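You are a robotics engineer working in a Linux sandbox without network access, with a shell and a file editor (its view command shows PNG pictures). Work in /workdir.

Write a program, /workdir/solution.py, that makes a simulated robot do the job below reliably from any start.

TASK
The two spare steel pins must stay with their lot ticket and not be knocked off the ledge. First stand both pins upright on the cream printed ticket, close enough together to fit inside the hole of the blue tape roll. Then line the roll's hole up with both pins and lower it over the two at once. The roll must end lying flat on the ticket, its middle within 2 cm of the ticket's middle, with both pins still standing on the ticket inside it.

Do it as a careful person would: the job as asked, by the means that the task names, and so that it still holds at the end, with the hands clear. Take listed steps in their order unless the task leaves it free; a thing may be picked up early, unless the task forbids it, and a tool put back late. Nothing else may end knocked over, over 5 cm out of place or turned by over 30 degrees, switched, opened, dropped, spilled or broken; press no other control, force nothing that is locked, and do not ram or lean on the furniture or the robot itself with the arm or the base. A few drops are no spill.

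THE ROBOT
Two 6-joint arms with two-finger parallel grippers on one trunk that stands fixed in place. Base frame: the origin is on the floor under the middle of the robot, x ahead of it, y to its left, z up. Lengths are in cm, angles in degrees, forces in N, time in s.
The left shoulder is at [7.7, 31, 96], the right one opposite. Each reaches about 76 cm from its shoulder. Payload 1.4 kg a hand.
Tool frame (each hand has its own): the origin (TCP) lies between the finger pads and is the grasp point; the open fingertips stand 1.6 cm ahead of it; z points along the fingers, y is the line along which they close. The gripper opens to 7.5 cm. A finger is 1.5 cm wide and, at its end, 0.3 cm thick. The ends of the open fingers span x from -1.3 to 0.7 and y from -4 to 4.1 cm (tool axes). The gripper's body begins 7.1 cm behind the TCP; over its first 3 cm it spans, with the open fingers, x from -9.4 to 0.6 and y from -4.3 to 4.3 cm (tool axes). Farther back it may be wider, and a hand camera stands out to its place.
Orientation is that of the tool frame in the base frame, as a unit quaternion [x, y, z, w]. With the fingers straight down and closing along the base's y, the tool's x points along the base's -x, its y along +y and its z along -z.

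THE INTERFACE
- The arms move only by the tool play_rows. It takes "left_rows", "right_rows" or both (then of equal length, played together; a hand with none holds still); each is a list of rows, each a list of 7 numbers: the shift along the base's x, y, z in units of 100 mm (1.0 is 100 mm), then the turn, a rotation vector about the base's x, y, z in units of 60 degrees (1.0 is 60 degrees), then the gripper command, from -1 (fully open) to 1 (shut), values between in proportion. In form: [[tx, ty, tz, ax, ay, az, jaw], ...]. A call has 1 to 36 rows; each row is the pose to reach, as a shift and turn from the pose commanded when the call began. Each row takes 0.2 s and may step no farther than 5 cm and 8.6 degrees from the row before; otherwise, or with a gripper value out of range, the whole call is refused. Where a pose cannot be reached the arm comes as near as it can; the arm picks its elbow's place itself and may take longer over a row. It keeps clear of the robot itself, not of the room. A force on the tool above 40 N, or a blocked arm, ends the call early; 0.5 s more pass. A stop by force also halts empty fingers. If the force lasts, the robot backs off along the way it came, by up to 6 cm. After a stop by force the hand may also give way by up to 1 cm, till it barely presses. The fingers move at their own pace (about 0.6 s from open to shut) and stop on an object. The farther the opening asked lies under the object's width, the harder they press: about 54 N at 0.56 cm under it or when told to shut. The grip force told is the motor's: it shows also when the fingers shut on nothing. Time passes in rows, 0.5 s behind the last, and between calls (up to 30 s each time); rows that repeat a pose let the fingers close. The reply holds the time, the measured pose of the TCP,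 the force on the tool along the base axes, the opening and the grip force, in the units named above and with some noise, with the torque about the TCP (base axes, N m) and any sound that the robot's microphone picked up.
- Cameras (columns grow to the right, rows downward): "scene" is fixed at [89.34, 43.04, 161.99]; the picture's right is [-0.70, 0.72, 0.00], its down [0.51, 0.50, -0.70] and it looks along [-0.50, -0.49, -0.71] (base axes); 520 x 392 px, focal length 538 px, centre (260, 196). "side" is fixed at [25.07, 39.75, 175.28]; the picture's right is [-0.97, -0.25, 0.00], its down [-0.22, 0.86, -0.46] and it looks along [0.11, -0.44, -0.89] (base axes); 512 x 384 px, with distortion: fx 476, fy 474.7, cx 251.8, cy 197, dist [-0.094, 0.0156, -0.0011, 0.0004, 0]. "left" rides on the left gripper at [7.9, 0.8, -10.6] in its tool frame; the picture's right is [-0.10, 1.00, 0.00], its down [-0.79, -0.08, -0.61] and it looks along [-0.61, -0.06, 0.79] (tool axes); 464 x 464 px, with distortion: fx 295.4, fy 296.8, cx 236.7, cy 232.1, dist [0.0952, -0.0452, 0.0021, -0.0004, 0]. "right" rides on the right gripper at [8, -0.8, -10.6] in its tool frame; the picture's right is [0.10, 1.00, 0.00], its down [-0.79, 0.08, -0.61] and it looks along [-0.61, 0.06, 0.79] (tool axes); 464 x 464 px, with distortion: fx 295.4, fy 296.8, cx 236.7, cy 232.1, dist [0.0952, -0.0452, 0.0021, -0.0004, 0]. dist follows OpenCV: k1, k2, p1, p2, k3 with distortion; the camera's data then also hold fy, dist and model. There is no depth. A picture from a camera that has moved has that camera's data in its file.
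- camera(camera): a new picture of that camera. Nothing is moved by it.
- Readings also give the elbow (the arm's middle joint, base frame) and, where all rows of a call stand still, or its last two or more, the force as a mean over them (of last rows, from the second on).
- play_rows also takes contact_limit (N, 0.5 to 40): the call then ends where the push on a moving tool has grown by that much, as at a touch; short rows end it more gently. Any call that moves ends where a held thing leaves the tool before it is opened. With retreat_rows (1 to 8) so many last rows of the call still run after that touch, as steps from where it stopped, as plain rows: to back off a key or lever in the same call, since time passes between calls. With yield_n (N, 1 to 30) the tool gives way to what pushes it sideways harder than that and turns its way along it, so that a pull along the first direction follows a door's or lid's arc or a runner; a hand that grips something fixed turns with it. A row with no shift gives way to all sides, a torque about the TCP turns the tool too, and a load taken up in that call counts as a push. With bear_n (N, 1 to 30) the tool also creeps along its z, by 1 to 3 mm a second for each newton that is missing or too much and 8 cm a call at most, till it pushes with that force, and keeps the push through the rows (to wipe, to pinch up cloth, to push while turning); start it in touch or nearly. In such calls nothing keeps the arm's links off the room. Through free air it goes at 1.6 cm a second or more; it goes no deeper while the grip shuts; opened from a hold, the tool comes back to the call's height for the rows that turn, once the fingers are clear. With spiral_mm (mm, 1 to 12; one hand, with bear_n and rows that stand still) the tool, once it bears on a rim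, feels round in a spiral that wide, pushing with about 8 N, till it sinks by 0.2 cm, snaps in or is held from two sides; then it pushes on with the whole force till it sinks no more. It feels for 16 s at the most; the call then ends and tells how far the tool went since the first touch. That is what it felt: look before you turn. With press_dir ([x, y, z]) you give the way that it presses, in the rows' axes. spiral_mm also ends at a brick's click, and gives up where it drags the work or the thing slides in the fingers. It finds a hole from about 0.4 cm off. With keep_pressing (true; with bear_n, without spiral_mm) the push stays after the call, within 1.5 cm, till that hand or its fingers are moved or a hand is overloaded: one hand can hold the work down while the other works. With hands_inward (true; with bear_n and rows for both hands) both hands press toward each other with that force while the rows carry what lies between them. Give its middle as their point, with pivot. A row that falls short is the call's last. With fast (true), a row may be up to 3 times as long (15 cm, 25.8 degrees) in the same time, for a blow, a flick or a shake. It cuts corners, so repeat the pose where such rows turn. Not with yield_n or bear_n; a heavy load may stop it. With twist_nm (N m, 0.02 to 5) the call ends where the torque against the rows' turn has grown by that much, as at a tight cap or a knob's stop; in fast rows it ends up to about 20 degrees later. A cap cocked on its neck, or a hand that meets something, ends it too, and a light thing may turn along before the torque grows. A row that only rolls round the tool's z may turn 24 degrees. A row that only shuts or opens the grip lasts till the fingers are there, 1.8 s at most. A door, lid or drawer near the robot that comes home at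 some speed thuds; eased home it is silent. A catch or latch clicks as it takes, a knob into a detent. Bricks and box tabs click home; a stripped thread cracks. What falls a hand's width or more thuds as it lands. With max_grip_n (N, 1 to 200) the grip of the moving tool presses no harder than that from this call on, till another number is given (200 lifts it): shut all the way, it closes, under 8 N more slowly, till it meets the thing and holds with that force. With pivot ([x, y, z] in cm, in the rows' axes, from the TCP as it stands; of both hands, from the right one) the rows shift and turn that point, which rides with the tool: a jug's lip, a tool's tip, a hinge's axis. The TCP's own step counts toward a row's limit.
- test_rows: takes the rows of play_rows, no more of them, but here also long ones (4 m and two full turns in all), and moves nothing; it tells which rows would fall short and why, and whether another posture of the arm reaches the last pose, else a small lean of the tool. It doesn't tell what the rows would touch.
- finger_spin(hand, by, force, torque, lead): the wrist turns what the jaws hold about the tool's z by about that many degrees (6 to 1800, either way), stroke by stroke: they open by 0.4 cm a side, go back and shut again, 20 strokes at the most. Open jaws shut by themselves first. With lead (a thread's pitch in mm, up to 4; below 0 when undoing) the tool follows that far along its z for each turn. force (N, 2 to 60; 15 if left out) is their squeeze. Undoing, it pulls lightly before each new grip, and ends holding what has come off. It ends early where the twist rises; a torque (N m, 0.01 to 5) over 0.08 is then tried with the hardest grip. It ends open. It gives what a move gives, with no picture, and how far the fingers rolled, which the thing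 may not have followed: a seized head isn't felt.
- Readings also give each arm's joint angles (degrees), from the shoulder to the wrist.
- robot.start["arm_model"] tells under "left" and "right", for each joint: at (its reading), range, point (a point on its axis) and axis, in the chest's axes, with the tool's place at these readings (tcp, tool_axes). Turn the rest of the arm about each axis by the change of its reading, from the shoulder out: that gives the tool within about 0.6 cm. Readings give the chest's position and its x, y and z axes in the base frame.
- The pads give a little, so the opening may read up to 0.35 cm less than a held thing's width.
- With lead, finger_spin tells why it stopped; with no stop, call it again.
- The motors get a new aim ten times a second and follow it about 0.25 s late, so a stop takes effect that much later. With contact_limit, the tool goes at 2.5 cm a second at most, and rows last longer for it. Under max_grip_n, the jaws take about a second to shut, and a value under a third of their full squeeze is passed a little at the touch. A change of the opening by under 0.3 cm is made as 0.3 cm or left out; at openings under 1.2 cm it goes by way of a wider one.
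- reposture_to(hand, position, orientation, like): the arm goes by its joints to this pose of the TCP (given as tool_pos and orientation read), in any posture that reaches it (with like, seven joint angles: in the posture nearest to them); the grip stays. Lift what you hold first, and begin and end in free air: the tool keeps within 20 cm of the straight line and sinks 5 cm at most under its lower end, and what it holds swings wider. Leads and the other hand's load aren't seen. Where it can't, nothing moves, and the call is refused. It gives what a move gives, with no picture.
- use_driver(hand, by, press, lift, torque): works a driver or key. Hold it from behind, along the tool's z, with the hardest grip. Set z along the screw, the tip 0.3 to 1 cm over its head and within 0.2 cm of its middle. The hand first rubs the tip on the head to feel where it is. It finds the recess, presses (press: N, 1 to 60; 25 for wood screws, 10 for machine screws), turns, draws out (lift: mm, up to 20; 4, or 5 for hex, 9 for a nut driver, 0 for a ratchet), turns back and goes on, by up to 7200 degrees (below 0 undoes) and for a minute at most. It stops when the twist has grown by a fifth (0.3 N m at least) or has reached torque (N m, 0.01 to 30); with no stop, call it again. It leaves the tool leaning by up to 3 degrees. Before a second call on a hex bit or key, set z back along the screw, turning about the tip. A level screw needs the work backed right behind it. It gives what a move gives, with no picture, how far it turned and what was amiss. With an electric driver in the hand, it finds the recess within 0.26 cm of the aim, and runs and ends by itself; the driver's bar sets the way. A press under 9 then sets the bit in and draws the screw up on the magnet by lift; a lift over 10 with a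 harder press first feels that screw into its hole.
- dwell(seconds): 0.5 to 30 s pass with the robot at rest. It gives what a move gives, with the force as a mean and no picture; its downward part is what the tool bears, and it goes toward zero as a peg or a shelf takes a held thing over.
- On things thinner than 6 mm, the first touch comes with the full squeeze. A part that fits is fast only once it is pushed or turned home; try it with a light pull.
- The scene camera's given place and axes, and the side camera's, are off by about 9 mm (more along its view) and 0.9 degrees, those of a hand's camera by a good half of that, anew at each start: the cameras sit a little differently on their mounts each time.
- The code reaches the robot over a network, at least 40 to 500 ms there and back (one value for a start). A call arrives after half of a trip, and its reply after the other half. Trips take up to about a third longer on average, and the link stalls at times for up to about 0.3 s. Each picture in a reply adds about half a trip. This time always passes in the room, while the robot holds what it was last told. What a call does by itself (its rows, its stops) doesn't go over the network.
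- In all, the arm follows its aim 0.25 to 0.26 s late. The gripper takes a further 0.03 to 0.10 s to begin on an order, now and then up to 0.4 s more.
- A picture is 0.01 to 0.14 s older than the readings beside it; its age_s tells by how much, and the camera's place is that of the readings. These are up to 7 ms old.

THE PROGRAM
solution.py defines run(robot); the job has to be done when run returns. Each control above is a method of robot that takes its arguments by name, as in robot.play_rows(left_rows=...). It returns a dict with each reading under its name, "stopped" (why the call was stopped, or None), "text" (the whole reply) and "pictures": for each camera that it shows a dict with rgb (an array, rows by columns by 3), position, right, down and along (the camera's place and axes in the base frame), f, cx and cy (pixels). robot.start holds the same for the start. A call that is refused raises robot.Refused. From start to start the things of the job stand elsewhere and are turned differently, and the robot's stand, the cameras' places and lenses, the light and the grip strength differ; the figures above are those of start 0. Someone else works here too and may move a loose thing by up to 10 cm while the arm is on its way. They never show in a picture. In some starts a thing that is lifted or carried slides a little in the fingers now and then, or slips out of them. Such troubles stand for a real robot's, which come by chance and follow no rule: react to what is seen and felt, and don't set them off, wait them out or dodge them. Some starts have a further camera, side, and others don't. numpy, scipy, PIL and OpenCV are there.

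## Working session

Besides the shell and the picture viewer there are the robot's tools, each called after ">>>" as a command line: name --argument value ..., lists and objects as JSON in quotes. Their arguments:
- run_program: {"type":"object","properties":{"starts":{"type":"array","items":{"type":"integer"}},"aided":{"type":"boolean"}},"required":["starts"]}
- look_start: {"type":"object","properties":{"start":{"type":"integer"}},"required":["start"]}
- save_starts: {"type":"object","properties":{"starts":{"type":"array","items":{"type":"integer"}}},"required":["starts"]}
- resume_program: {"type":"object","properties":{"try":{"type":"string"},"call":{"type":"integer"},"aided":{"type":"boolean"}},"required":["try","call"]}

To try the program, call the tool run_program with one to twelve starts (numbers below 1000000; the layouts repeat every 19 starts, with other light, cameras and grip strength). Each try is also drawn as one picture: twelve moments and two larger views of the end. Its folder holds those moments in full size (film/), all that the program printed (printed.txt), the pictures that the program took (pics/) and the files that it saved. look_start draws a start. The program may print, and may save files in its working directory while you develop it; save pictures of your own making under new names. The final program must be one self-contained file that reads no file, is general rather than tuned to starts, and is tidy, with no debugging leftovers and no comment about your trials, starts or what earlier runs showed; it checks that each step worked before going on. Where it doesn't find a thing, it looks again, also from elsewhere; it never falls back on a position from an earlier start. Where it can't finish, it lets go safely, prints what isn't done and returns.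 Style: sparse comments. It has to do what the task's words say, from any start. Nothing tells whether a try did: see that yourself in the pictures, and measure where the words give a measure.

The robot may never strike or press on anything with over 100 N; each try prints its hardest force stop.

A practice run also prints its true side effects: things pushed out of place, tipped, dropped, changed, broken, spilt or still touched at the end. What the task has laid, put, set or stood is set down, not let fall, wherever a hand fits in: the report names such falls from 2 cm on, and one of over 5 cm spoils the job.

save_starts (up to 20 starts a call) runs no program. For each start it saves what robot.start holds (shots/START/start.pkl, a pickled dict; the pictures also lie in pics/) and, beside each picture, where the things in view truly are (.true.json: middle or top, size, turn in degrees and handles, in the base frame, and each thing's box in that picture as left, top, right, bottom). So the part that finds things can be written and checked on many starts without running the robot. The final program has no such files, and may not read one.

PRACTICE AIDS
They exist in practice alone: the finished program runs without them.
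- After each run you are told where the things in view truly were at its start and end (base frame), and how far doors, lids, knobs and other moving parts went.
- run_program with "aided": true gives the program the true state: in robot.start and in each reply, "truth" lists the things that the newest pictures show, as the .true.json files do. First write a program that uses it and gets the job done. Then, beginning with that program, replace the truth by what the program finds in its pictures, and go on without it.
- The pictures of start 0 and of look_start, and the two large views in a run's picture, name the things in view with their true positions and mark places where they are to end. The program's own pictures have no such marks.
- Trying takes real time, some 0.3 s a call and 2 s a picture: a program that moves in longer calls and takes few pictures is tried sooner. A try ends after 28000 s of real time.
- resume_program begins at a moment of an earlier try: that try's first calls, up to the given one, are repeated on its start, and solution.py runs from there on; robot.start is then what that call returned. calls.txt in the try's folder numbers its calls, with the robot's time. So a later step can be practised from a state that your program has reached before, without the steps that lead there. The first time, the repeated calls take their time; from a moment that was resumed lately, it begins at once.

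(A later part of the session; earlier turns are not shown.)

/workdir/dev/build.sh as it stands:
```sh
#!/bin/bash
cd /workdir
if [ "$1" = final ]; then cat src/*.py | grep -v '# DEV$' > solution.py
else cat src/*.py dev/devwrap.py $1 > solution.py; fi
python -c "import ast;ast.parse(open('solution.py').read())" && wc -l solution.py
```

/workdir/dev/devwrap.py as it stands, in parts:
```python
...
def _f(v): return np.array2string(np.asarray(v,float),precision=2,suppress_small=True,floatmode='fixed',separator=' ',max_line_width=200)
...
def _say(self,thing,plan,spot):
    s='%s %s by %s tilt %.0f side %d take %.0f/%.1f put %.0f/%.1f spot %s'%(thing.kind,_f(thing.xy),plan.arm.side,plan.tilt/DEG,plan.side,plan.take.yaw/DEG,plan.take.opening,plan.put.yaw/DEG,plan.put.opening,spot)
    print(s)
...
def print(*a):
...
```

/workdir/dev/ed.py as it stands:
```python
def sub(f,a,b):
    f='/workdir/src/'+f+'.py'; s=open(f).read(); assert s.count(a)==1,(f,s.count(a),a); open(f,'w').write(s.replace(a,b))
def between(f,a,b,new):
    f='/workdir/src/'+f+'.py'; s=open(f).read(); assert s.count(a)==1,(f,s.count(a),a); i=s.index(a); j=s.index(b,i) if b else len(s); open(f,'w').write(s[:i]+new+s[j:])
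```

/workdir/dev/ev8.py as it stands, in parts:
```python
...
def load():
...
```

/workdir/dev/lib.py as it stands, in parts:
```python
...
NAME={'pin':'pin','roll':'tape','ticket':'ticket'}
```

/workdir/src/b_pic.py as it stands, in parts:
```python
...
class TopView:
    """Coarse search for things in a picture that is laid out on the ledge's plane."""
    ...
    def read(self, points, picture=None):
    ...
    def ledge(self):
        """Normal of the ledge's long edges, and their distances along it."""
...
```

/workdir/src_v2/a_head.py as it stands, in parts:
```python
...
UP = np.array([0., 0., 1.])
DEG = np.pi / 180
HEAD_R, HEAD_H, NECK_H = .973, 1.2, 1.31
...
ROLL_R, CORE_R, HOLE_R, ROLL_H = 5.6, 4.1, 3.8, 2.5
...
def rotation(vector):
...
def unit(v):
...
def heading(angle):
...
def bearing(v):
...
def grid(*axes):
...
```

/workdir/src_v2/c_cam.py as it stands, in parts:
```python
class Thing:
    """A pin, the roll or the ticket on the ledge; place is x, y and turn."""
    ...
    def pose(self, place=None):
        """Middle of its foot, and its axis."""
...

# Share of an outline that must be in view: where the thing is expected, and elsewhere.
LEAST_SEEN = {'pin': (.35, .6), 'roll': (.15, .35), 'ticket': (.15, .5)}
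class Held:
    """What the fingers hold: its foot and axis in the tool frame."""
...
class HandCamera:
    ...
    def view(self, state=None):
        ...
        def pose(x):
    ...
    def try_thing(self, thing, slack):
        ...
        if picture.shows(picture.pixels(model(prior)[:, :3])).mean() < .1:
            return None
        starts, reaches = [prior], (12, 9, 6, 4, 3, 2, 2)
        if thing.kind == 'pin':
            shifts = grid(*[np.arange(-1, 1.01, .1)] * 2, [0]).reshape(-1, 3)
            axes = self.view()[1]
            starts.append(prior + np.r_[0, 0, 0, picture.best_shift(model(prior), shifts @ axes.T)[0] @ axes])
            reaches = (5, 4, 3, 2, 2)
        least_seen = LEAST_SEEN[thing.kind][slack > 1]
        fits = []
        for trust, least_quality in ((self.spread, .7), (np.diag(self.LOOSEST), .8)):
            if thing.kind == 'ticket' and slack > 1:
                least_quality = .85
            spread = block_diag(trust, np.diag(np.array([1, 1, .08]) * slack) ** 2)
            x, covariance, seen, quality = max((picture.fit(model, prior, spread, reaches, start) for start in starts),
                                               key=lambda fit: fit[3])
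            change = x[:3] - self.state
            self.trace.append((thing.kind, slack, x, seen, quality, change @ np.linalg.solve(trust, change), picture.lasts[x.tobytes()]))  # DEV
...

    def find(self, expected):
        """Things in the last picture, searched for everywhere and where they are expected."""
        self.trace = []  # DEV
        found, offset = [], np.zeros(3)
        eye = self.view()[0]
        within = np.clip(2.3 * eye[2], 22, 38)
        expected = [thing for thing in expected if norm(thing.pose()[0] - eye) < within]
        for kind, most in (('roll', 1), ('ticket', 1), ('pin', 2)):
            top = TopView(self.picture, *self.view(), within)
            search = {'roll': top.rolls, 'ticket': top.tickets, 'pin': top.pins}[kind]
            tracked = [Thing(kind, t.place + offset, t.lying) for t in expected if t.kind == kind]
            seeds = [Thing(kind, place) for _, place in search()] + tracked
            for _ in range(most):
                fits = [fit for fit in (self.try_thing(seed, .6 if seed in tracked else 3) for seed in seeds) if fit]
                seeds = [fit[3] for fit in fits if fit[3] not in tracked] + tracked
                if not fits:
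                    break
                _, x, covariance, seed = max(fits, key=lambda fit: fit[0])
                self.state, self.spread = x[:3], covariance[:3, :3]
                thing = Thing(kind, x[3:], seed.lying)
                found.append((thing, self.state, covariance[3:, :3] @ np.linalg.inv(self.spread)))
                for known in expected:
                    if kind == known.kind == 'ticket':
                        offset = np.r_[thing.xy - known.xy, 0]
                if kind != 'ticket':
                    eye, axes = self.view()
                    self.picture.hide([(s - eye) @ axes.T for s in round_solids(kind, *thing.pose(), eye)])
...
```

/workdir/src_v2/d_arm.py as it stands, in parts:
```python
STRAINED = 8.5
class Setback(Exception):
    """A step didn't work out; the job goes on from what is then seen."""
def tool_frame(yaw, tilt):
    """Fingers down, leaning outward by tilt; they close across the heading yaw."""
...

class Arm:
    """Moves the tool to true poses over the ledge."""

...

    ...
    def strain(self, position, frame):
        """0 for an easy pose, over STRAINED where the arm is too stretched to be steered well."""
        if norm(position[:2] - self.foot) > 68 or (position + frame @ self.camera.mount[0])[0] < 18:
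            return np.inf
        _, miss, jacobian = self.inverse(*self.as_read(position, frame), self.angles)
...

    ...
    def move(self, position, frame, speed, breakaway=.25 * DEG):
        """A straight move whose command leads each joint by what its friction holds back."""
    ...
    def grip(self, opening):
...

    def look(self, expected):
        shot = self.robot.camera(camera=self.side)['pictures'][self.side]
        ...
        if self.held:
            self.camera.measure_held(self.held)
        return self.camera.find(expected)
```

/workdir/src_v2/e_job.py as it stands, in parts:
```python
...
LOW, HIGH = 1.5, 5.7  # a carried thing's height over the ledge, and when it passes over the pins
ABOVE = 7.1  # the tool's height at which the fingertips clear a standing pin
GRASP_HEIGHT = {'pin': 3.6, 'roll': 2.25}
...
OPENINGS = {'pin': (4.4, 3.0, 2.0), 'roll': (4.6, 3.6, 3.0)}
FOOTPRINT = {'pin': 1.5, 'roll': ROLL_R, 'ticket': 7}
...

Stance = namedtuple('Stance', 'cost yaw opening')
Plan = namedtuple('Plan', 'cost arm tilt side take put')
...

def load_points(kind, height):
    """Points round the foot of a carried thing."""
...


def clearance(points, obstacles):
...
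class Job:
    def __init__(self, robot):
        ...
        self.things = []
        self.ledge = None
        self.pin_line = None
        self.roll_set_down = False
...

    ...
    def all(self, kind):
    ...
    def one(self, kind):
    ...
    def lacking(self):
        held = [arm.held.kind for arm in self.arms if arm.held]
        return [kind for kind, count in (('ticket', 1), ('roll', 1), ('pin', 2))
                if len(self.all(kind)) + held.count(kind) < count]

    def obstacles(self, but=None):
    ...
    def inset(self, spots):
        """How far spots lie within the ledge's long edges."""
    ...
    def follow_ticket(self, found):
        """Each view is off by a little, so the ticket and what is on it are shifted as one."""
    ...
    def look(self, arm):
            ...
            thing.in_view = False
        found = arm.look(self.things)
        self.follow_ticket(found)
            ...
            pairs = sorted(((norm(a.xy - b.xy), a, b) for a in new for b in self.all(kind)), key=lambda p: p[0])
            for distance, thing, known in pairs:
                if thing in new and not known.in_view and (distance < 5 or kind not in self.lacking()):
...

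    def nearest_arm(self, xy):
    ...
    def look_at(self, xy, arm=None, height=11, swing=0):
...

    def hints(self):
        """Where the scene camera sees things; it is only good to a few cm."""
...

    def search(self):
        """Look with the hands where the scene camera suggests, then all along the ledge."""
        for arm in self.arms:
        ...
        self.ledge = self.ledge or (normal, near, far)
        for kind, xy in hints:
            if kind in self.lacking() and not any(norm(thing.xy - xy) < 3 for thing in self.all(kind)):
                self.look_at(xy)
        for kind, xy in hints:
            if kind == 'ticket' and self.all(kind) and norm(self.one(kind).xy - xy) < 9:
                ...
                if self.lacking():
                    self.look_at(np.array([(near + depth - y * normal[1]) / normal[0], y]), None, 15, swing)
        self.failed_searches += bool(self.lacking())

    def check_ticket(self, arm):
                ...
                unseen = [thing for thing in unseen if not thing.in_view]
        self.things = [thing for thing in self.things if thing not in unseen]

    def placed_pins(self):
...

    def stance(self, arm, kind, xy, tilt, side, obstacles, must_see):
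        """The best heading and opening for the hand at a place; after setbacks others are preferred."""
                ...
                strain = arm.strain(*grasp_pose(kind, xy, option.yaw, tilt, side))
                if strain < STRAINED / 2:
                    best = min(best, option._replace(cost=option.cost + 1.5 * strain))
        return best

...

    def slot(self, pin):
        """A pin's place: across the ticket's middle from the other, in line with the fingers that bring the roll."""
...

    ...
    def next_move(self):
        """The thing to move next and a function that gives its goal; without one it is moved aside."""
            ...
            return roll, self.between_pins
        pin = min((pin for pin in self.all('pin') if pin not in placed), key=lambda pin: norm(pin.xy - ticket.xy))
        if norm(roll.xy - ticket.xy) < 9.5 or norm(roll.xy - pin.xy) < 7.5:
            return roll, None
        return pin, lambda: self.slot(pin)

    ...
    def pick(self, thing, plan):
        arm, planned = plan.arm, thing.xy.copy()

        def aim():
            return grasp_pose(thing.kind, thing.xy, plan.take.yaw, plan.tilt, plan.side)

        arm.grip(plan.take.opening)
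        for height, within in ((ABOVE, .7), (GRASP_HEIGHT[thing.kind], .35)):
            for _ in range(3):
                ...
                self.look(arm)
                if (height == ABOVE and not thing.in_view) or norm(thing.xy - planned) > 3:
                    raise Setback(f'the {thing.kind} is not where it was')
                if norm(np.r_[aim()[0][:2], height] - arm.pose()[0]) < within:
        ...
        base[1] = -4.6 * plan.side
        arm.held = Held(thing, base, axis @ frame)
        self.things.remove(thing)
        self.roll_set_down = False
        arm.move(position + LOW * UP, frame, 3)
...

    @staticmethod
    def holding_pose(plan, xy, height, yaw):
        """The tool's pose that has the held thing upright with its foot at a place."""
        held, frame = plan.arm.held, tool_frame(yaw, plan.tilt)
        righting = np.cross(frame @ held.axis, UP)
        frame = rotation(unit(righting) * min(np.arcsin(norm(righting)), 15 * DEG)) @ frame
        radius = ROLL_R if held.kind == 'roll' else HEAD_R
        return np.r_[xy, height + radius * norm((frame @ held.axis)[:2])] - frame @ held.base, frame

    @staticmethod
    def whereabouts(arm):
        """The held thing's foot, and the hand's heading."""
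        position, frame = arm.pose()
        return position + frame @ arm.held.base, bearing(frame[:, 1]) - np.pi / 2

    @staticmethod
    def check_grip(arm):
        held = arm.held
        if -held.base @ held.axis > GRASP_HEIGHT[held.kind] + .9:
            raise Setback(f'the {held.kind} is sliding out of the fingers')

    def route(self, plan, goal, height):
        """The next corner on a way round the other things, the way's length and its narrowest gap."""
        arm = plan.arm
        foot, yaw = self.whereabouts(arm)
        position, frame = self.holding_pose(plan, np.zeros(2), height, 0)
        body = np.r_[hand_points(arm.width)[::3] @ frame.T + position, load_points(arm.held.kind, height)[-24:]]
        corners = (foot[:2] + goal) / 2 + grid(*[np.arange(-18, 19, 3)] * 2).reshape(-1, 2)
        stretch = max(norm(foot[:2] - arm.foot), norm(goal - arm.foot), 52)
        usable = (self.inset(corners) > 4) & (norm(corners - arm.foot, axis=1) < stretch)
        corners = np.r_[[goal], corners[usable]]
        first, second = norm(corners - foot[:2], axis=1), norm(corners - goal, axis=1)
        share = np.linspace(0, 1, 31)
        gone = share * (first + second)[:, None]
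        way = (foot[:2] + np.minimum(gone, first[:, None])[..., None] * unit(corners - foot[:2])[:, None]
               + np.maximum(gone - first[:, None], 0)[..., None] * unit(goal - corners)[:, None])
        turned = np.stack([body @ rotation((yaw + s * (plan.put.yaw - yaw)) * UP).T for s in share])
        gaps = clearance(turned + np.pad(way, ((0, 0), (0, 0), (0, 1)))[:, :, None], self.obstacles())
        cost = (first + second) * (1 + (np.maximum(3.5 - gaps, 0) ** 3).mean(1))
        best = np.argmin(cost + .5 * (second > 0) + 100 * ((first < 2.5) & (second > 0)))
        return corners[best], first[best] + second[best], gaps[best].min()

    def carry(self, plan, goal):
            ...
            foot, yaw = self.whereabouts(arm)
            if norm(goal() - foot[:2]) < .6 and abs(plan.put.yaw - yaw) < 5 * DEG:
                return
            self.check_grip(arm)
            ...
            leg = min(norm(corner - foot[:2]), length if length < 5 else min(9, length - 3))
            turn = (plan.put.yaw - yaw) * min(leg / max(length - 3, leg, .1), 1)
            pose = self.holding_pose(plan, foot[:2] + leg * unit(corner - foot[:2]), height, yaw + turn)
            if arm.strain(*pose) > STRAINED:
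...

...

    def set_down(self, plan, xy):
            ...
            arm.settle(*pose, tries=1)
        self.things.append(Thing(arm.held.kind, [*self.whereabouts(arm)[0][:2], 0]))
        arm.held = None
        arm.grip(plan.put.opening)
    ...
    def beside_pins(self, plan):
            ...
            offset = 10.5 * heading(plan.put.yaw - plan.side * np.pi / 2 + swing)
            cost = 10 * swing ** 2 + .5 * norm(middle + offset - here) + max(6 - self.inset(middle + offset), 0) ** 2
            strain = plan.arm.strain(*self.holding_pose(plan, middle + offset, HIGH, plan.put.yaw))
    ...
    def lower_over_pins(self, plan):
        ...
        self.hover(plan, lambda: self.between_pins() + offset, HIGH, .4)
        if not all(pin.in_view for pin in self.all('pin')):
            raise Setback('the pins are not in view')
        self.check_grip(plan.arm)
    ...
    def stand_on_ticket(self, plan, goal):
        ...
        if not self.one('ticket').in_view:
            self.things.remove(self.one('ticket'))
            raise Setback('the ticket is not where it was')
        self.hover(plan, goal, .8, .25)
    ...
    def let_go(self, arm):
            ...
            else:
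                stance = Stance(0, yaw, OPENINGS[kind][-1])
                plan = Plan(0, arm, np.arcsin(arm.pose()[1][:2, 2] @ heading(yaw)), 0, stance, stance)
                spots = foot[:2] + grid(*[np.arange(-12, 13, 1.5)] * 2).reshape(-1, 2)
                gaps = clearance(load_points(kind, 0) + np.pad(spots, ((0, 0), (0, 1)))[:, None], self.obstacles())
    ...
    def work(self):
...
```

```bash
cd /workdir; python - <<'E'
exec(open('dev/ed.py').read())
# camera
sub('c_cam',"        least_seen = LEAST_SEEN[thing.kind][slack > 1]\n","        least_seen = LEAST_SEEN[thing.kind][slack > 1] + .25 * thing.lying\n")
between('c_cam','    def find(self, expected):','            for _ in range(most):','''    def find(self, expected, fallen=False):
        """Things in the last picture, searched for everywhere and where they are expected."""
        self.trace = []  # DEV
        found, offset = [], np.zeros(3)
        eye = self.view()[0]
        within = np.clip(2.3 * eye[2], 22, 38)
        expected = [thing for thing in expected if norm(thing.pose()[0] - eye) < within]
        searches = [('roll', TopView.rolls), ('ticket', TopView.tickets), ('pin', TopView.pins)]
        for kind, search in searches + [('pin', TopView.fallen_pins)] * fallen:
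            lying = search is TopView.fallen_pins
            top = TopView(self.picture, *self.view(), min(within, 28) if lying else within)
            tracked = [Thing(kind, t.place + offset, lying) for t in expected if (t.kind, t.lying) == (kind, lying)]
            seeds = [Thing(kind, place, lying) for _, place in search(top)] + tracked
''')
sub('c_cam',"            for _ in range(most):","            for _ in range(COUNT[kind]):")
sub('c_cam',"thing = Thing(kind, x[3:], seed.lying)","thing = Thing(kind, x[3:], lying)")
sub('c_cam',"_, x, covariance, seed = max(fits","_, x, covariance, _ = max(fits")
sub('c_cam',"# Share of an outline that must","COUNT = {'ticket': 1, 'roll': 1, 'pin': 2}\n# Share of an outline that must")
# arm
sub('d_arm','''        if norm(position[:2] - self.foot) > 68 or (position + frame @ self.camera.mount[0])[0] < 18:
''','''        camera = position + frame @ self.camera.mount[0]
        if norm(position[:2] - self.foot) > 68 or camera[0] < 18 or abs(camera[1]) > 48:
''')
sub('d_arm','''    def look(self, expected):''','''    def look(self, expected, fallen):''')
sub('d_arm','''        return self.camera.find(expected)''','''        return self.camera.find(expected, fallen and not self.held)''')
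sub('d_arm','''class Arm:''','''def attitude(frame):
    """The yaw and tilt of a tool frame."""
    yaw = bearing([frame[1, 1], -frame[0, 1]])
    return yaw, np.arcsin(frame[:2, 2] @ heading(yaw))


class Arm:''')
# job
between('e_job',"Stance = namedtuple","def load_points",'''Stance = namedtuple('Stance', 'cost yaw tilt opening')
Plan = namedtuple('Plan', 'cost arm side take put')
NO_PLAN = Plan(np.inf, *[None] * 4)


def grasp_pose(thing, yaw, tilt, side):
    """A pin is pinched by its shank, the roll by its wall on the given side."""
    if thing.lying:
        spot = thing.xy + (2 - .2 * np.cos(yaw - thing.place[2])) * heading(thing.place[2])
        return np.r_[spot, 1.77 - .2 * tilt], tool_frame(yaw, tilt)
    ahead = 1.6 * np.sin(tilt) - .5 * np.cos(tilt) + .4
    spot = thing.xy - ahead * heading(yaw) + side * 4.65 * heading(yaw + np.pi / 2)
    return np.r_[spot, GRASP_HEIGHT[thing.kind]], tool_frame(yaw, tilt)


def hand_points(opening):
    """Points on the fingers, the gripper's body and the camera's housing, in the tool frame."""
    sections = ((1.6, -.65, .27), (.8, -1.4, .4), (0, -2.1, .55), (-1, -3, .75), (-2, -3.9, 1.1), (-3, -5.2, 1.5))
    fingers = [(x, side * (opening / 2 + y), z) for z, far, thick in sections
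               for x in np.linspace(far, .5, 4) for y in (0, thick) for side in (1, -1)]
    body = [(x, y, z) for x, z in ((-7.3, -5), (-9.4, -7.1), (-9.4, -10)) for y in np.linspace(-4.3, 4.3, 7)]
    ball = unit(grid(*[[-1, 0, 1.]] * 3).reshape(-1, 3))
    return np.r_[fingers, body, [8.5, 0, -11.4] + ball * [3, 3.8, 3]]


''')
sub('e_job','''        self.ledge = None
''','''        self.lost = []
        self.ledge = None
''')
sub('e_job','''        return [kind for kind, count in (('ticket', 1), ('roll', 1), ('pin', 2))
                if len(self.all(kind)) + held.count(kind) < count]
''','''        return [kind for kind in COUNT if len(self.all(kind)) + held.count(kind) < COUNT[kind]]

    def forget(self, thing):
        self.things.remove(thing)
        self.lost.insert(0, (thing.kind, thing.xy))
''')
between('e_job',"        found = arm.look(self.things)","            for distance, thing, known in pairs:",'''        pin_astray = 'pin' in self.lacking() and bool(self.lost or self.failed_searches)
        found = arm.look(self.things, pin_astray or any(thing.lying for thing in self.things))
        self.follow_ticket(found)
        for kind in COUNT:
            new = [thing for thing in found if thing.kind == kind]
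            pairs = [(norm(a.xy - b.xy), a, b) for a in new for b in self.all(kind) if b.lying or not a.lying]
''')
sub('e_job',"            for distance, thing, known in pairs:","            for distance, thing, known in sorted(pairs, key=lambda pair: pair[0]):")
sub('e_job','''    def hints(self):''','''    def look_for(self, xy, height=11, swing=0):
        """A pin that seems to lie only counts if it lies the same way when seen from another side."""
        known = list(self.things)
        self.look_at(xy, None, height, swing)
        for pin in [thing for thing in self.things if thing.lying and thing not in known]:
            turn = pin.place[2]
            for other_swing in (.6, -.6, 0):
                if abs(other_swing - swing) > .3:
                    self.look_at(pin.xy, None, 11, other_swing)
                    if pin.in_view:
                        break
            if not pin.in_view or (pin.lying and np.cos(pin.place[2] - turn) < .95):
                self.things.remove(pin)

    def hints(self):''')
sub('e_job','''        """Look with the hands where the scene camera suggests, then all along the ledge."""''','''        """Look with the hands where things were lost, where the scene camera suggests, then all along the ledge."""''')
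sub('e_job','''        for kind, xy in hints:
            if kind in self.lacking() and not any(norm(thing.xy - xy) < 3 for thing in self.all(kind)):
                self.look_at(xy)
''','''        for kind, xy in self.lost[:2]:
            if kind == 'pin' and kind in self.lacking():
                self.look_for(xy, 13)
        for kind, xy in hints:
            if kind in self.lacking() and not any(norm(thing.xy - xy) < 3 for thing in self.all(kind)):
                self.look_for(xy)
''')
sub('e_job',"self.look_at(np.array([(near + depth - y * normal[1]) / normal[0], y]), None, 15, swing)","self.look_for(np.array([(near + depth - y * normal[1]) / normal[0], y]), 15, swing)")
sub('e_job',"        self.things = [thing for thing in self.things if thing not in unseen]\n","        for thing in unseen:\n            self.forget(thing)\n")
between('e_job',"    def stance(self","    def slot(self",'''    @staticmethod
    def stance(arm, thing, obstacles, yaw, tilt, side=0, give=.6, must_see=False):
        """The best heading near yaw, and the best opening, for the hand at a thing."""
        options = []
        for off in np.linspace(-1.75, 1.75, 9):
            position, frame = grasp_pose(thing, yaw + off * give, tilt, side)
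            cost = off ** 2
            if must_see:
                sight = np.linspace(np.r_[thing.xy, .5], position + frame @ arm.camera.mount[0], 25)
                cost += 4 * max(1 - clearance(sight, obstacles), 0)
            openings = OPENINGS[thing.kind]
            gaps = [clearance(hand_points(opening) @ frame.T + position, obstacles) for opening in openings]
            options += sorted(Stance(cost + 5 * max(1.3 - gap, 0) ** 2 + .3 * rank, attitude(frame)[0], tilt, opening)
                              for rank, (opening, gap) in enumerate(zip(openings, gaps)) if gap > .25)[:1]
        best = Stance(np.inf, yaw, tilt, 0)
        for option in sorted(options):
            if option.cost < best.cost:
                strain = arm.strain(*grasp_pose(thing, option.yaw, tilt, side))
                if strain < STRAINED / 2:
                    best = min(best, option._replace(cost=option.cost + 1.5 * strain))
        return best

    def plan(self, arms, kind, origin, goal, obstacles):
        """The easiest way for one arm to take a thing and put it at the goal; after setbacks others are preferred."""
        best, swing = NO_PLAN, (0, 0, .5, -.5)[self.setbacks % 4]
        for tilt in (22, 28, 33, 39, 45):
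            for arm in arms:
                farthest = max(norm(origin - arm.foot), norm(goal - arm.foot))
                cost = ((tilt - 22) / 9) ** 2 + farthest / 10 - .5 * (not arm.parked)
                for side in (1, -1) if kind == 'roll' else (0,):
                    if farthest < 52 + .4 * tilt and cost - 1 < best.cost:
                        take, put = (self.stance(arm, Thing(kind, [*xy, 0]), obstacles, bearing(xy - arm.foot) + swing,
                                                 tilt * DEG, side, must_see=xy is origin) for xy in (origin, goal))
                        behind = side * unit(origin - goal) @ heading(put.yaw + np.pi / 2)
                        if cost + take.cost + put.cost + behind < best.cost:
                            best = Plan(cost + take.cost + put.cost + behind, arm, side, take, put)
        return best

    def room(self, thing):
        """Spots all over the ledge, and how much room the thing would have at each."""
        spots = grid(np.arange(30, 70, 1.5), np.arange(-36, 37, 1.5)).reshape(-1, 2)
        room = self.inset(spots) - FOOTPRINT[thing.kind] + 1
        for other in self.things:
            if other is not thing:
                room = np.minimum(room, norm(spots - other.xy, axis=1) - FOOTPRINT[thing.kind] - FOOTPRINT[other.kind])
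        return spots, room

    def free_spot(self, thing, goal):
        """Room on the ledge from where the arm that reaches the goal best can fetch a thing."""
        spots, room = self.room(thing)
        stretch = np.max([norm(spots - self.nearest_arm(xy).foot, axis=1) for xy in (thing.xy, goal)], 0)
        cost = np.maximum(stretch, 48) + .15 * norm(spots - thing.xy, axis=1) + 3 * np.maximum(5 - room, 0) ** 2
        return spots[np.argmin(cost)]

    def righting(self, arm, pin, obstacles):
        """A lying pin is taken with the fingers leaning toward its head, and swung upright on the spot."""
        take = self.stance(arm, pin, obstacles, pin.place[2], -30 * DEG, give=.3)
        if take.cost == np.inf or self.inset(pin.xy) < 2.5:
            return NO_PLAN
        put = self.stance(arm, Thing('pin', pin.place), obstacles, take.yaw, 51 * DEG, give=.3)
        return Plan(take.cost + put.cost, arm, 0, take, put)

    def fallen_plans(self, arm, pin, obstacles):
        """Plans and spots to right a lying pin where it is, or first to lay it so that this can be done."""
        yield self.righting(arm, pin, obstacles), pin.xy.copy()
        takes = [self.stance(arm, pin, obstacles, pin.place[2] + flip, tilt * DEG, give=.35)
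                 for flip in (0, np.pi) for tilt in (22, 32, 42)]
        take = min(takes, key=lambda stance: stance.cost + 4 * stance.tilt)
        flip = np.pi * (np.cos(take.yaw - pin.place[2]) < 0)
        spots, room = self.room(pin)
        costs = (np.maximum(norm(spots - arm.foot, axis=1) - 42, 0) + .1 * norm(spots - pin.xy, axis=1)
                 + np.maximum(6 - room, 0))
        for index in np.argsort(costs)[:48:6] if take.cost < np.inf else ():
            for yaw in bearing(spots[index] - arm.foot) + np.array([-1.5, -1.1, 0, 1.1, 1.5]):
                laid = Thing('pin', [*spots[index], yaw + flip], True)
                put = self.stance(arm, laid, obstacles, yaw, take.tilt, give=0)
                cost = 5 + costs[index] + take.cost + put.cost + abs(yaw - take.yaw)
                yield Plan(cost + self.righting(arm, laid, obstacles).cost, arm, 0, take, put), spots[index]

    def choose(self, arms, thing, goal):
        """A plan to the goal, or to a spot where the thing is out of the way and can be taken anew."""
        obstacles = self.obstacles(thing)
        if thing.lying:
            plan, spot = min((option for arm in arms for option in self.fallen_plans(arm, thing, obstacles)),
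                             key=lambda option: option[0].cost)
        else:
            spot = self.free_spot(thing, self.one('ticket').xy)
            plan = self.plan(arms, thing.kind, thing.xy, goal() if goal else spot, obstacles)
        if goal and plan.cost > 9 and norm(spot - thing.xy) > 4:
            first = self.plan(arms, thing.kind, thing.xy, spot, obstacles)
            if first.cost + min(self.plan(self.arms, thing.kind, spot, goal(), obstacles).cost, 50) < plan.cost:
                plan, goal = first, None
        if plan.cost == np.inf:
            raise Setback(f'no way to move the {thing.kind}')
        return plan, None if goal else spot

''')
sub('e_job','''        pin = min((pin for pin in self.all('pin') if pin not in placed), key=lambda pin: norm(pin.xy - ticket.xy))
''','''        pin = min((pin for pin in self.all('pin') if pin not in placed),
                  key=lambda pin: (not pin.lying, norm(pin.xy - ticket.xy)))
''')
sub('e_job',"        return pin, lambda: self.slot(pin)","        return pin, None if pin.lying else lambda: self.slot(pin)")
sub('e_job',"return grasp_pose(thing.kind, thing.xy, plan.take.yaw, plan.tilt, plan.side)","return grasp_pose(thing, plan.take.yaw, plan.take.tilt, plan.side)")
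sub('e_job',"((ABOVE, .7), (GRASP_HEIGHT[thing.kind], .35))","((ABOVE, .7), (aim()[0][2], .35))")
sub('e_job',"arm, planned = plan.arm, thing.xy.copy()","arm, planned = plan.arm, Thing(thing.kind, thing.place, thing.lying)")
sub('e_job',"                if (height == ABOVE and not thing.in_view) or norm(thing.xy - planned) > 3:\n","                changed = norm(thing.xy - planned.xy) > 3 or thing.pose()[1] @ planned.pose()[1] < .94\n                if changed or (height == ABOVE and not thing.in_view):\n")
sub('e_job',"        arm.held = Held(thing, base, axis @ frame)\n","        arm.held = Held(thing, base, unit(axis @ frame * [1, not thing.lying, 1]))\n")
between('e_job','''        """The tool's pose that has the held''',"    @staticmethod\n    def check_grip",'''        """The tool's pose that has the held thing's foot over a place, at a height that is clear under it."""
        held, frame = plan.arm.held, tool_frame(yaw, plan.put.tilt)
        if not held.lying:
            righting = np.cross(frame @ held.axis, UP)
            frame = rotation(unit(righting) * min(np.arcsin(norm(righting)), 15 * DEG)) @ frame
        axis = frame @ held.axis
        under = (ROLL_R if held.kind == 'roll' else HEAD_R) * norm(axis[:2]) + HEAD_H * max(-axis[2], 0)
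        return np.r_[xy, height + under] - frame @ held.base, frame

    @staticmethod
    def whereabouts(arm):
        """The held thing's foot, and the hand's heading."""
        position, frame = arm.pose()
        return position + frame @ arm.held.base, attitude(frame)[0]

''')
sub('e_job',"            if norm(goal() - foot[:2]) < .6 and abs(plan.put.yaw - yaw) < 5 * DEG:\n","            turned = abs(plan.put.yaw - yaw) < 5 * DEG and abs(plan.put.tilt - attitude(arm.frame)[1]) < 30 * DEG\n            if turned and norm(goal() - foot[:2]) < .6:\n")
sub('e_job',"            turn = (plan.put.yaw - yaw) * min(leg / max(length - 3, leg, .1), 1)\n","            turn = (plan.put.yaw - yaw) * (1 if length < 5 else leg / (length - 3))\n")
sub('e_job',"        self.things.append(Thing(arm.held.kind, [*self.whereabouts(arm)[0][:2], 0]))\n","""        foot, axis = self.whereabouts(arm)[0], arm.pose()[1] @ arm.held.axis
        self.things.append(Thing(arm.held.kind, [*(foot + HEAD_H * axis)[:2], bearing(axis)], axis[2] < .5))
""")
between('e_job',"            cost = 10 * swing ** 2 +","            if strain < STRAINED / 2:\n                options",'''            position, frame = self.holding_pose(plan, middle + offset, HIGH, plan.put.yaw)
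            eye, strain = position + frame @ plan.arm.camera.mount[0], plan.arm.strain(position, frame)
            sights = np.array([pin.xy + (eye[:2] - pin.xy) * height / eye[2]
                               for pin in self.all('pin') for height in (3, HIGH, HIGH + ROLL_H)])
            hidden = max(ROLL_R + 1.2 - norm(sights - middle - offset, axis=1).min(), 0)
            cost = (10 * swing ** 2 + 10 * hidden + .5 * norm(middle + offset - here)
                    + max(6 - self.inset(middle + offset), 0) ** 2)
''')
sub('e_job',"        if not all(pin.in_view for pin in self.all('pin')):\n","        if sum(pin.in_view for pin in self.all('pin')) < (1 if self.setbacks else 2):\n")
sub('e_job',"            self.things.remove(self.one('ticket'))\n","            self.forget(self.one('ticket'))\n")
sub('e_job',"""            self.things.remove(thing)
            raise Setback(f'the {thing.kind} is not where it was')""","""            self.forget(thing)
            raise Setback(f'the {thing.kind} is not where it was')""")
sub('e_job',"""                stance = Stance(0, yaw, OPENINGS[kind][-1])
                plan = Plan(0, arm, np.arcsin(arm.pose()[1][:2, 2] @ heading(yaw)), 0, stance, stance)
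""","""                stance = Stance(0, *attitude(arm.pose()[1]), OPENINGS[kind][-1])
                plan = Plan(0, arm, 0, stance, stance)
""")
s=open('dev/devwrap.py').read()
s=s.replace("plan.tilt/DEG,plan.side","plan.take.tilt/DEG,plan.side").replace("%(thing.kind,_f(thing.xy),plan.arm.side","%(thing.kind+' lying %.0f'%(thing.place[2]/DEG) if thing.lying else thing.kind,_f(thing.xy),plan.arm.side")
open('dev/devwrap.py','w').write(s)
E
grep -n "plan.tilt" src/*.py dev/*.py; cat dev/plan1.py
```

```text
dev/x_topple.py:10:    frame = tool_frame(yaw, plan.tilt - 50 * DEG)
exec(open('dev/lib.py').read())
class R: pass
for i in range(19):
    r=R();r.start=pickle.load(open(f'shots/{i}/start.pkl','rb'));J=Job(r)
    for a in J.arms:a.parked=True
    T=json.load(open(f'shots/{i}/pics/000_scene.true.json'))['things']
    J.things=[Thing([k for k in NAME if NAME[k] in t['name']][0],[*t['centre'][:2],0]) for t in T]
    J.ledge=J.hints.__func__ and (np.array([1.,0]),min(t.xy[0] for t in J.things)-2,min(t.xy[0] for t in J.things)+28)
    s='%2d'%i;t0=time.time()
    for _ in range(7):
        th,goal=J.next_move();p,spot=J.choose(J.arms,th,goal)
        s+=' | %s %s t%d s%d c%.1f%s'%(th.kind[0],p.arm.side[0],round(p.tilt/DEG),p.side,p.cost,'' if spot is None else ' >%d,%d'%tuple(spot))
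        th.xy[:]=goal() if spot is None else spot
        if th.kind=='roll' and spot is None:break
    print(s,'%.0fs'%(time.time()-t0))
```

```bash
cd /workdir; sed -i 's/p.tilt/p.take.tilt/' dev/plan1.py; cat > dev/plan2.py <<'E'
exec(open('dev/lib.py').read())
class R: pass
rng=np.random.default_rng(1)
for i in range(19):
  s='%2d'%i;t0=time.time()
  for k in range(3):
    r=R();r.start=pickle.load(open(f'shots/{i}/start.pkl','rb'));J=Job(r)
    for a in J.arms:a.parked=True
    T=json.load(open(f'shots/{i}/pics/000_scene.true.json'))['things']
    J.things=[Thing([k for k in NAME if NAME[k] in t['name']][0],[*t['centre'][:2],0]) for t in T]
    near=min(t.xy[0] for t in J.things)-4
    J.ledge=(np.array([1.,0]),near,near+30)
    pin=J.all('pin')[k%2];u=rng.uniform();pin.xy[:]=pin.xy*(1-u)+J.one('ticket').xy*u+rng.normal(0,2,2);pin.lying=True;pin.place[2]=rng.uniform(-np.pi,np.pi)
    s+=' || d%.0f a%.0f'%(norm(pin.xy-J.nearest_arm(pin.xy).foot),pin.place[2]/DEG)
    for _ in range(3):
        try:
            th,goal=J.next_move();p,spot=J.choose(J.arms,th,goal)
        except Setback as e: s+=' NOWAY';break
        s+=' | %s%s t%d y%d>%d c%.0f'%(th.kind[0],p.arm.side[0],round(p.take.tilt/DEG),p.take.yaw/DEG,p.put.yaw/DEG,p.cost)
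        th.xy[:]=spot
        if p.take.tilt<0:break
        th.place[2]=p.put.yaw+np.pi*(np.cos(th.place[2]-p.take.yaw)<0)
  print(s,'%.0fs'%(time.time()-t0))
E
python dev/plan1.py > /tmp/p1.txt & python dev/plan2.py; wait; cat /tmp/p1.txt
```

```text
Still running in the background as job /tmp/bash_jobs.1000/3727c4f677f7 (pid 4360).
```

```bash
cat /tmp/bash_jobs.1000/3727c4f677f7/stdout; cat /tmp/p1.txt; ps aux | grep plan | head; nproc; env | grep -i thread
```

```text
 0 | p l t22 s0 c5.1 | p r t22 s0 c5.2 | r r t28 s1 c5.5 1s
 1 | p l t22 s0 c4.9 | p l t28 s0 c5.9 | r r t22 s1 c4.3 >49,0 | r l t22 s1 c4.9 1s
 2 | p r t39 s0 c9.6 | p r t28 s0 c6.5 | r r t33 s1 c7.2 3s
 3 | p l t28 s0 c6.1 | p r t28 s0 c6.1 | r r t28 s1 c6.2 1s
 4 | p l t22 s0 c5.2 | p l t28 s0 c7.7 | r r t39 s1 c10.0 3s
 5 | p l t28 s0 c6.6 | p l t28 s0 c5.9 | r r t22 s1 c3.8 >45,-3 | r l t28 s1 c5.4 2s
 6 | p l t22 s0 c5.1 | p l t22 s0 c5.2 | r r t22 s1 c3.9 >48,-4 | r l t28 s1 c5.2 3s
 7 | p l t28 s0 c5.9 | p r t28 s0 c6.1 | r r t28 s1 c6.5 1s
 8 | p l t22 s0 c4.9 | p l t33 s0 c7.6 | r r t22 s1 c4.2 >46,-4 | r l t22 s1 c5.0 3s
 9 | p l t22 s0 c4.9 | p l t22 s0 c4.6 | r r t22 s1 c3.7 >42,-1 | r l t22 s1 c4.4 1s
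10 | p l t28 s0 c6.6 | p r t33 s0 c7.2 | r r t33 s1 c7.0 1s
11 | p l t22 s0 c4.9 | p l t28 s0 c6.0 | r l t33 s1 c9.0 2s
12 | p l t22 s0 c5.2 | p l t33 s0 c8.0 | r r t22 s1 c4.2 >46,0 | r l t22 s1 c4.7 1s
13 | p l t33 s0 c7.2 | p r t28 s0 c5.9 | r r t28 s1 c5.6 1s
14 | p l t22 s0 c5.3 | p r t22 s0 c5.6 | r r t28 s1 c5.5 1s
15 | p l t22 s0 c4.9 | p r t22 s0 c5.0 | r r t22 s1 c4.8 1s
16 | p l t22 s0 c5.0 | p l t22 s0 c4.7 | r r t22 s1 c4.2 >48,0 | r l t22 s1 c4.7 1s
17 | p l t33 s0 c7.4 | p l t28 s0 c6.0 | r l t33 s1 c8.0 2s
18 | p l t22 s0 c4.6 | p l t22 s0 c4.3 | r l t33 s1 c7.6 2s
agent     4391  0.0  0.0   4320  2672 ?        S    05:04   0:00 grep plan
2
```

```bash
cd /workdir; kill -- -$(cat /tmp/bash_jobs.1000/3727c4f677f7/pid); python - <<'E'
exec(open('dev/ed.py').read())
between('e_job',"    def fallen_plans(","    def choose(",'''    def plan_fallen(self, arm, pin, obstacles):
        """A plan and a spot: to right a lying pin where it is, or first to lay it so that this can be done."""
        best = self.righting(arm, pin, obstacles), pin.xy.copy()
        take = min((self.stance(arm, pin, obstacles, pin.place[2] + flip, tilt * DEG, give=.35)
                    for flip in (0, np.pi) for tilt in (22, 32, 42)), key=lambda stance: stance.cost + 4 * stance.tilt)
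        flip = np.pi * (np.cos(take.yaw - pin.place[2]) < 0)
        spots, room = self.room(pin)
        costs = (np.maximum(norm(spots - arm.foot, axis=1) - 42, 0) + .1 * norm(spots - pin.xy, axis=1)
                 + np.maximum(6 - room, 0) + 5 + take.cost)
        options = [(costs[i] + abs(yaw - take.yaw), yaw, tuple(spots[i])) for i in np.argsort(costs)[:60:6]
                   for yaw in bearing(spots[i] - arm.foot) + np.array([-1.5, -1.1, 1.1, 1.5])]
        for cost, yaw, spot in sorted(options):
            if cost + 1 < best[0].cost:
                laid = Thing('pin', [*spot, yaw + flip], True)
                put = self.stance(arm, laid, obstacles, yaw, take.tilt, give=0)
                cost += put.cost + self.righting(arm, laid, obstacles).cost
                if cost < best[0].cost:
                    best = Plan(cost, arm, 0, take, put), laid.xy
        return best

''')
sub('e_job',"""            plan, spot = min((option for arm in arms for option in self.fallen_plans(arm, thing, obstacles)),
                             key=lambda option: option[0].cost)
""","""            plan, spot = min((self.plan_fallen(arm, thing, obstacles) for arm in arms), key=lambda both: both[0].cost)
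""")
sub('e_job',"        for off in np.linspace(-1.75, 1.75, 9):","        for off in np.linspace(-1.75, 1.75, 9) if give else (0,):")
E
export OMP_NUM_THREADS=1 OPENBLAS_NUM_THREADS=1; timeout 560 python -u dev/plan2.py
```

```text
 0 || d46 a162 | pl t22 y-18>-100 c8 | pl t-30 y79>72 c0 || d47 a-33 | pr t22 y-32>-48 c8 | pr t-30 y-63>-63 c1 || d46 a14 | pl t22 y13>48 c8 | pl t-30 y63>63 c1 9s
 1 || d39 a-17 | pl t22 y-16>-53 c7 | pl t-30 y-53>-46 c0 || d52 a-86 | pr t22 y85>111 c8 | pr t-30 y-75>-60 c1 || d43 a173 | pl t22 y-6>58 c9 | pl t-30 y-121>-114 c0 9s
 2 || d55 a-80 | pr t42 y82>113 c9 | pr t-30 y-66>-59 c1 || d46 a44 | pr t22 y44>108 c7 | pr t-30 y108>108 c0 || d62 a-166 | pr t42 y14>-58 c9 | pr t-30 y121>113 c0 11s
 3 || d43 a51 | pl t-30 y58>50 c1 || d53 a122 | pl t22 y-57>-105 c8 | pl t-30 y74>67 c0 || d46 a-127 | pl t-30 y-126>-111 c2 5s
 4 || d51 a-111 | pl t32 y-93>-82 c8 | pl t-30 y-82>-82 c0 || d49 a128 | pl t22 y-52>-105 c8 | pl t-30 y74>67 c0 || d51 a-81 | pl t22 y-72>-82 c7 | pl t-30 y-82>-82 c0 7s
 5 || d38 a121 | pl t22 y-59>-117 c6 | pl t-30 y62>55 c0 || d44 a110 | pr t-30 y117>87 c4 || d54 a142 | pl t22 y-37>-100 c8 | pl t-30 y79>72 c0 6s
 6 || d47 a62 | pl t-30 y85>69 c4 || d46 a58 | pl t-30 y72>57 c3 || d45 a119 | pl t22 y-60>-90 c6 | pl t-30 y89>82 c0 6s
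 7 || d48 a-45 | pr t-30 y-67>-37 c6 || d46 a-37 | pr t-30 y-67>-52 c5 || d45 a-142 | pl t-30 y-141>-119 c2 10s
 8 || d45 a55 | pl t-30 y62>47 c2 || d54 a112 | pl t22 y-59>-87 c9 | pl t-30 y92>84 c0 || d43 a179 | pl t22 y-1>78 c8 | pl t-30 y-101>-93 c0 8s
 9 || d37 a-87 | pl t-30 y-117>-117 c4 || d47 a-45 | pl t22 y-44>-76 c7 | pl t-30 y-76>-76 c0 || d41 a31 | pl t-30 y46>46 c1 11s
10 || d55 a-19 | pl t32 y-18>41 c9 | pl t-30 y56>56 c1 || d43 a-78 | pr t-30 y-77>-62 c1 || d52 a170 | pl t22 y-10>64 c8 | pl t-30 y-115>-107 c0 7s
11 || d46 a35 | pl t22 y34>58 c8 | pl t-30 y73>73 c1 || d47 a-152 | pl t22 y27>81 c8 | pl t-30 y-90>-90 c1 || d46 a2 | pl t22 y2>58 c8 | pl t-30 y73>73 c1 8s
12 || d47 a9 | pl t22 y9>34 c7 | pl t-30 y49>49 c1 || d38 a-74 | pr t-30 y-73>-58 c1 || d47 a-97 | pl t-30 y-119>-96 c5 5s
13 || d54 a45 | pl t42 y27>79 c10 | pl t-30 y79>79 c0 || d49 a-38 | pl t32 y-37>-92 c9 | pl t-30 y-92>-92 c0 || d50 a93 | pl t22 y-87>-92 c7 | pl t-30 y87>80 c0 6s
14 || d48 a-43 | pl t22 y-42>-69 c8 | pl t-30 y-84>-84 c1 || d45 a170 | pr t-30 y162>132 c6 || d46 a-105 | pl t-30 y-112>-97 c2 8s
15 || d48 a180 | pl t22 y0>65 c8 | pl t-30 y-114>-107 c0 || d42 a110 | pr t-30 y110>110 c0 || d40 a-170 | pl t22 y9>65 c7 | pl t-30 y-114>-107 c0 11s
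16 || d48 a-134 | pl t22 y45>68 c7 | pl t-30 y-111>-104 c0 || d45 a105 | pl t22 y-75>-111 c6 | pl t-30 y68>60 c0 || d51 a37 | pl t22 y36>45 c8 | pl t-30 y52>52 c0 8s
17 || d44 a-153 | pl t22 y27>70 c7 | pl t-30 y-109>-102 c0 || d55 a11 | pl t32 y10>56 c8 | pl t-30 y71>71 c1 || d51 a63 | pl t22 y45>41 c8 | pl t-30 y48>48 c1 8s
18 || d39 a-124 | pl t-30 y-124>-109 c1 || d40 a-81 | pl t-30 y-95>-95 c2 || d34 a-111 | pl t-30 y-103>-103 c0 5sbash: kill: (-4360) - No such process
```

```bash
cd /workdir; cat > dev/x_topple.py <<'E'


def _run(robot):
    job = Job(robot)
    job.search()
    rng = np.random.default_rng(int(abs(robot.start['left_tool_pos'][0]) * 1000))
    for pin in list(job.all('pin')):
        arm = job.nearest_arm(pin.xy)
        job.look_at(pin.xy, arm)
        arm.grip(0)
        frame = tool_frame(bearing(pin.xy - arm.foot), (15 if norm(pin.xy - arm.foot) < 48 else 28) * DEG)
        for _ in range(50):
            d = heading(rng.uniform(0, 6.3))
            if job.inset(pin.xy + 4 * d) > min(job.inset(pin.xy), 8) and clearance(np.r_[pin.xy + 4 * d, 0][None], job.obstacles(pin)) > 3:
                break
        tip = frame @ [0, 0, 1.6]
        for k, h, v in ((-3, 7, 10), (-3, 3.6, 4), (2, 3.4, 3), (2, 8, 5)):
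            arm.move(np.r_[pin.xy + k * d, h] - tip, frame, v)
        pin.in_view = False
    print('toppled')
    job.work()
E
dev/build.sh dev/x_topple.py
```

```text
1432 solution.py
```

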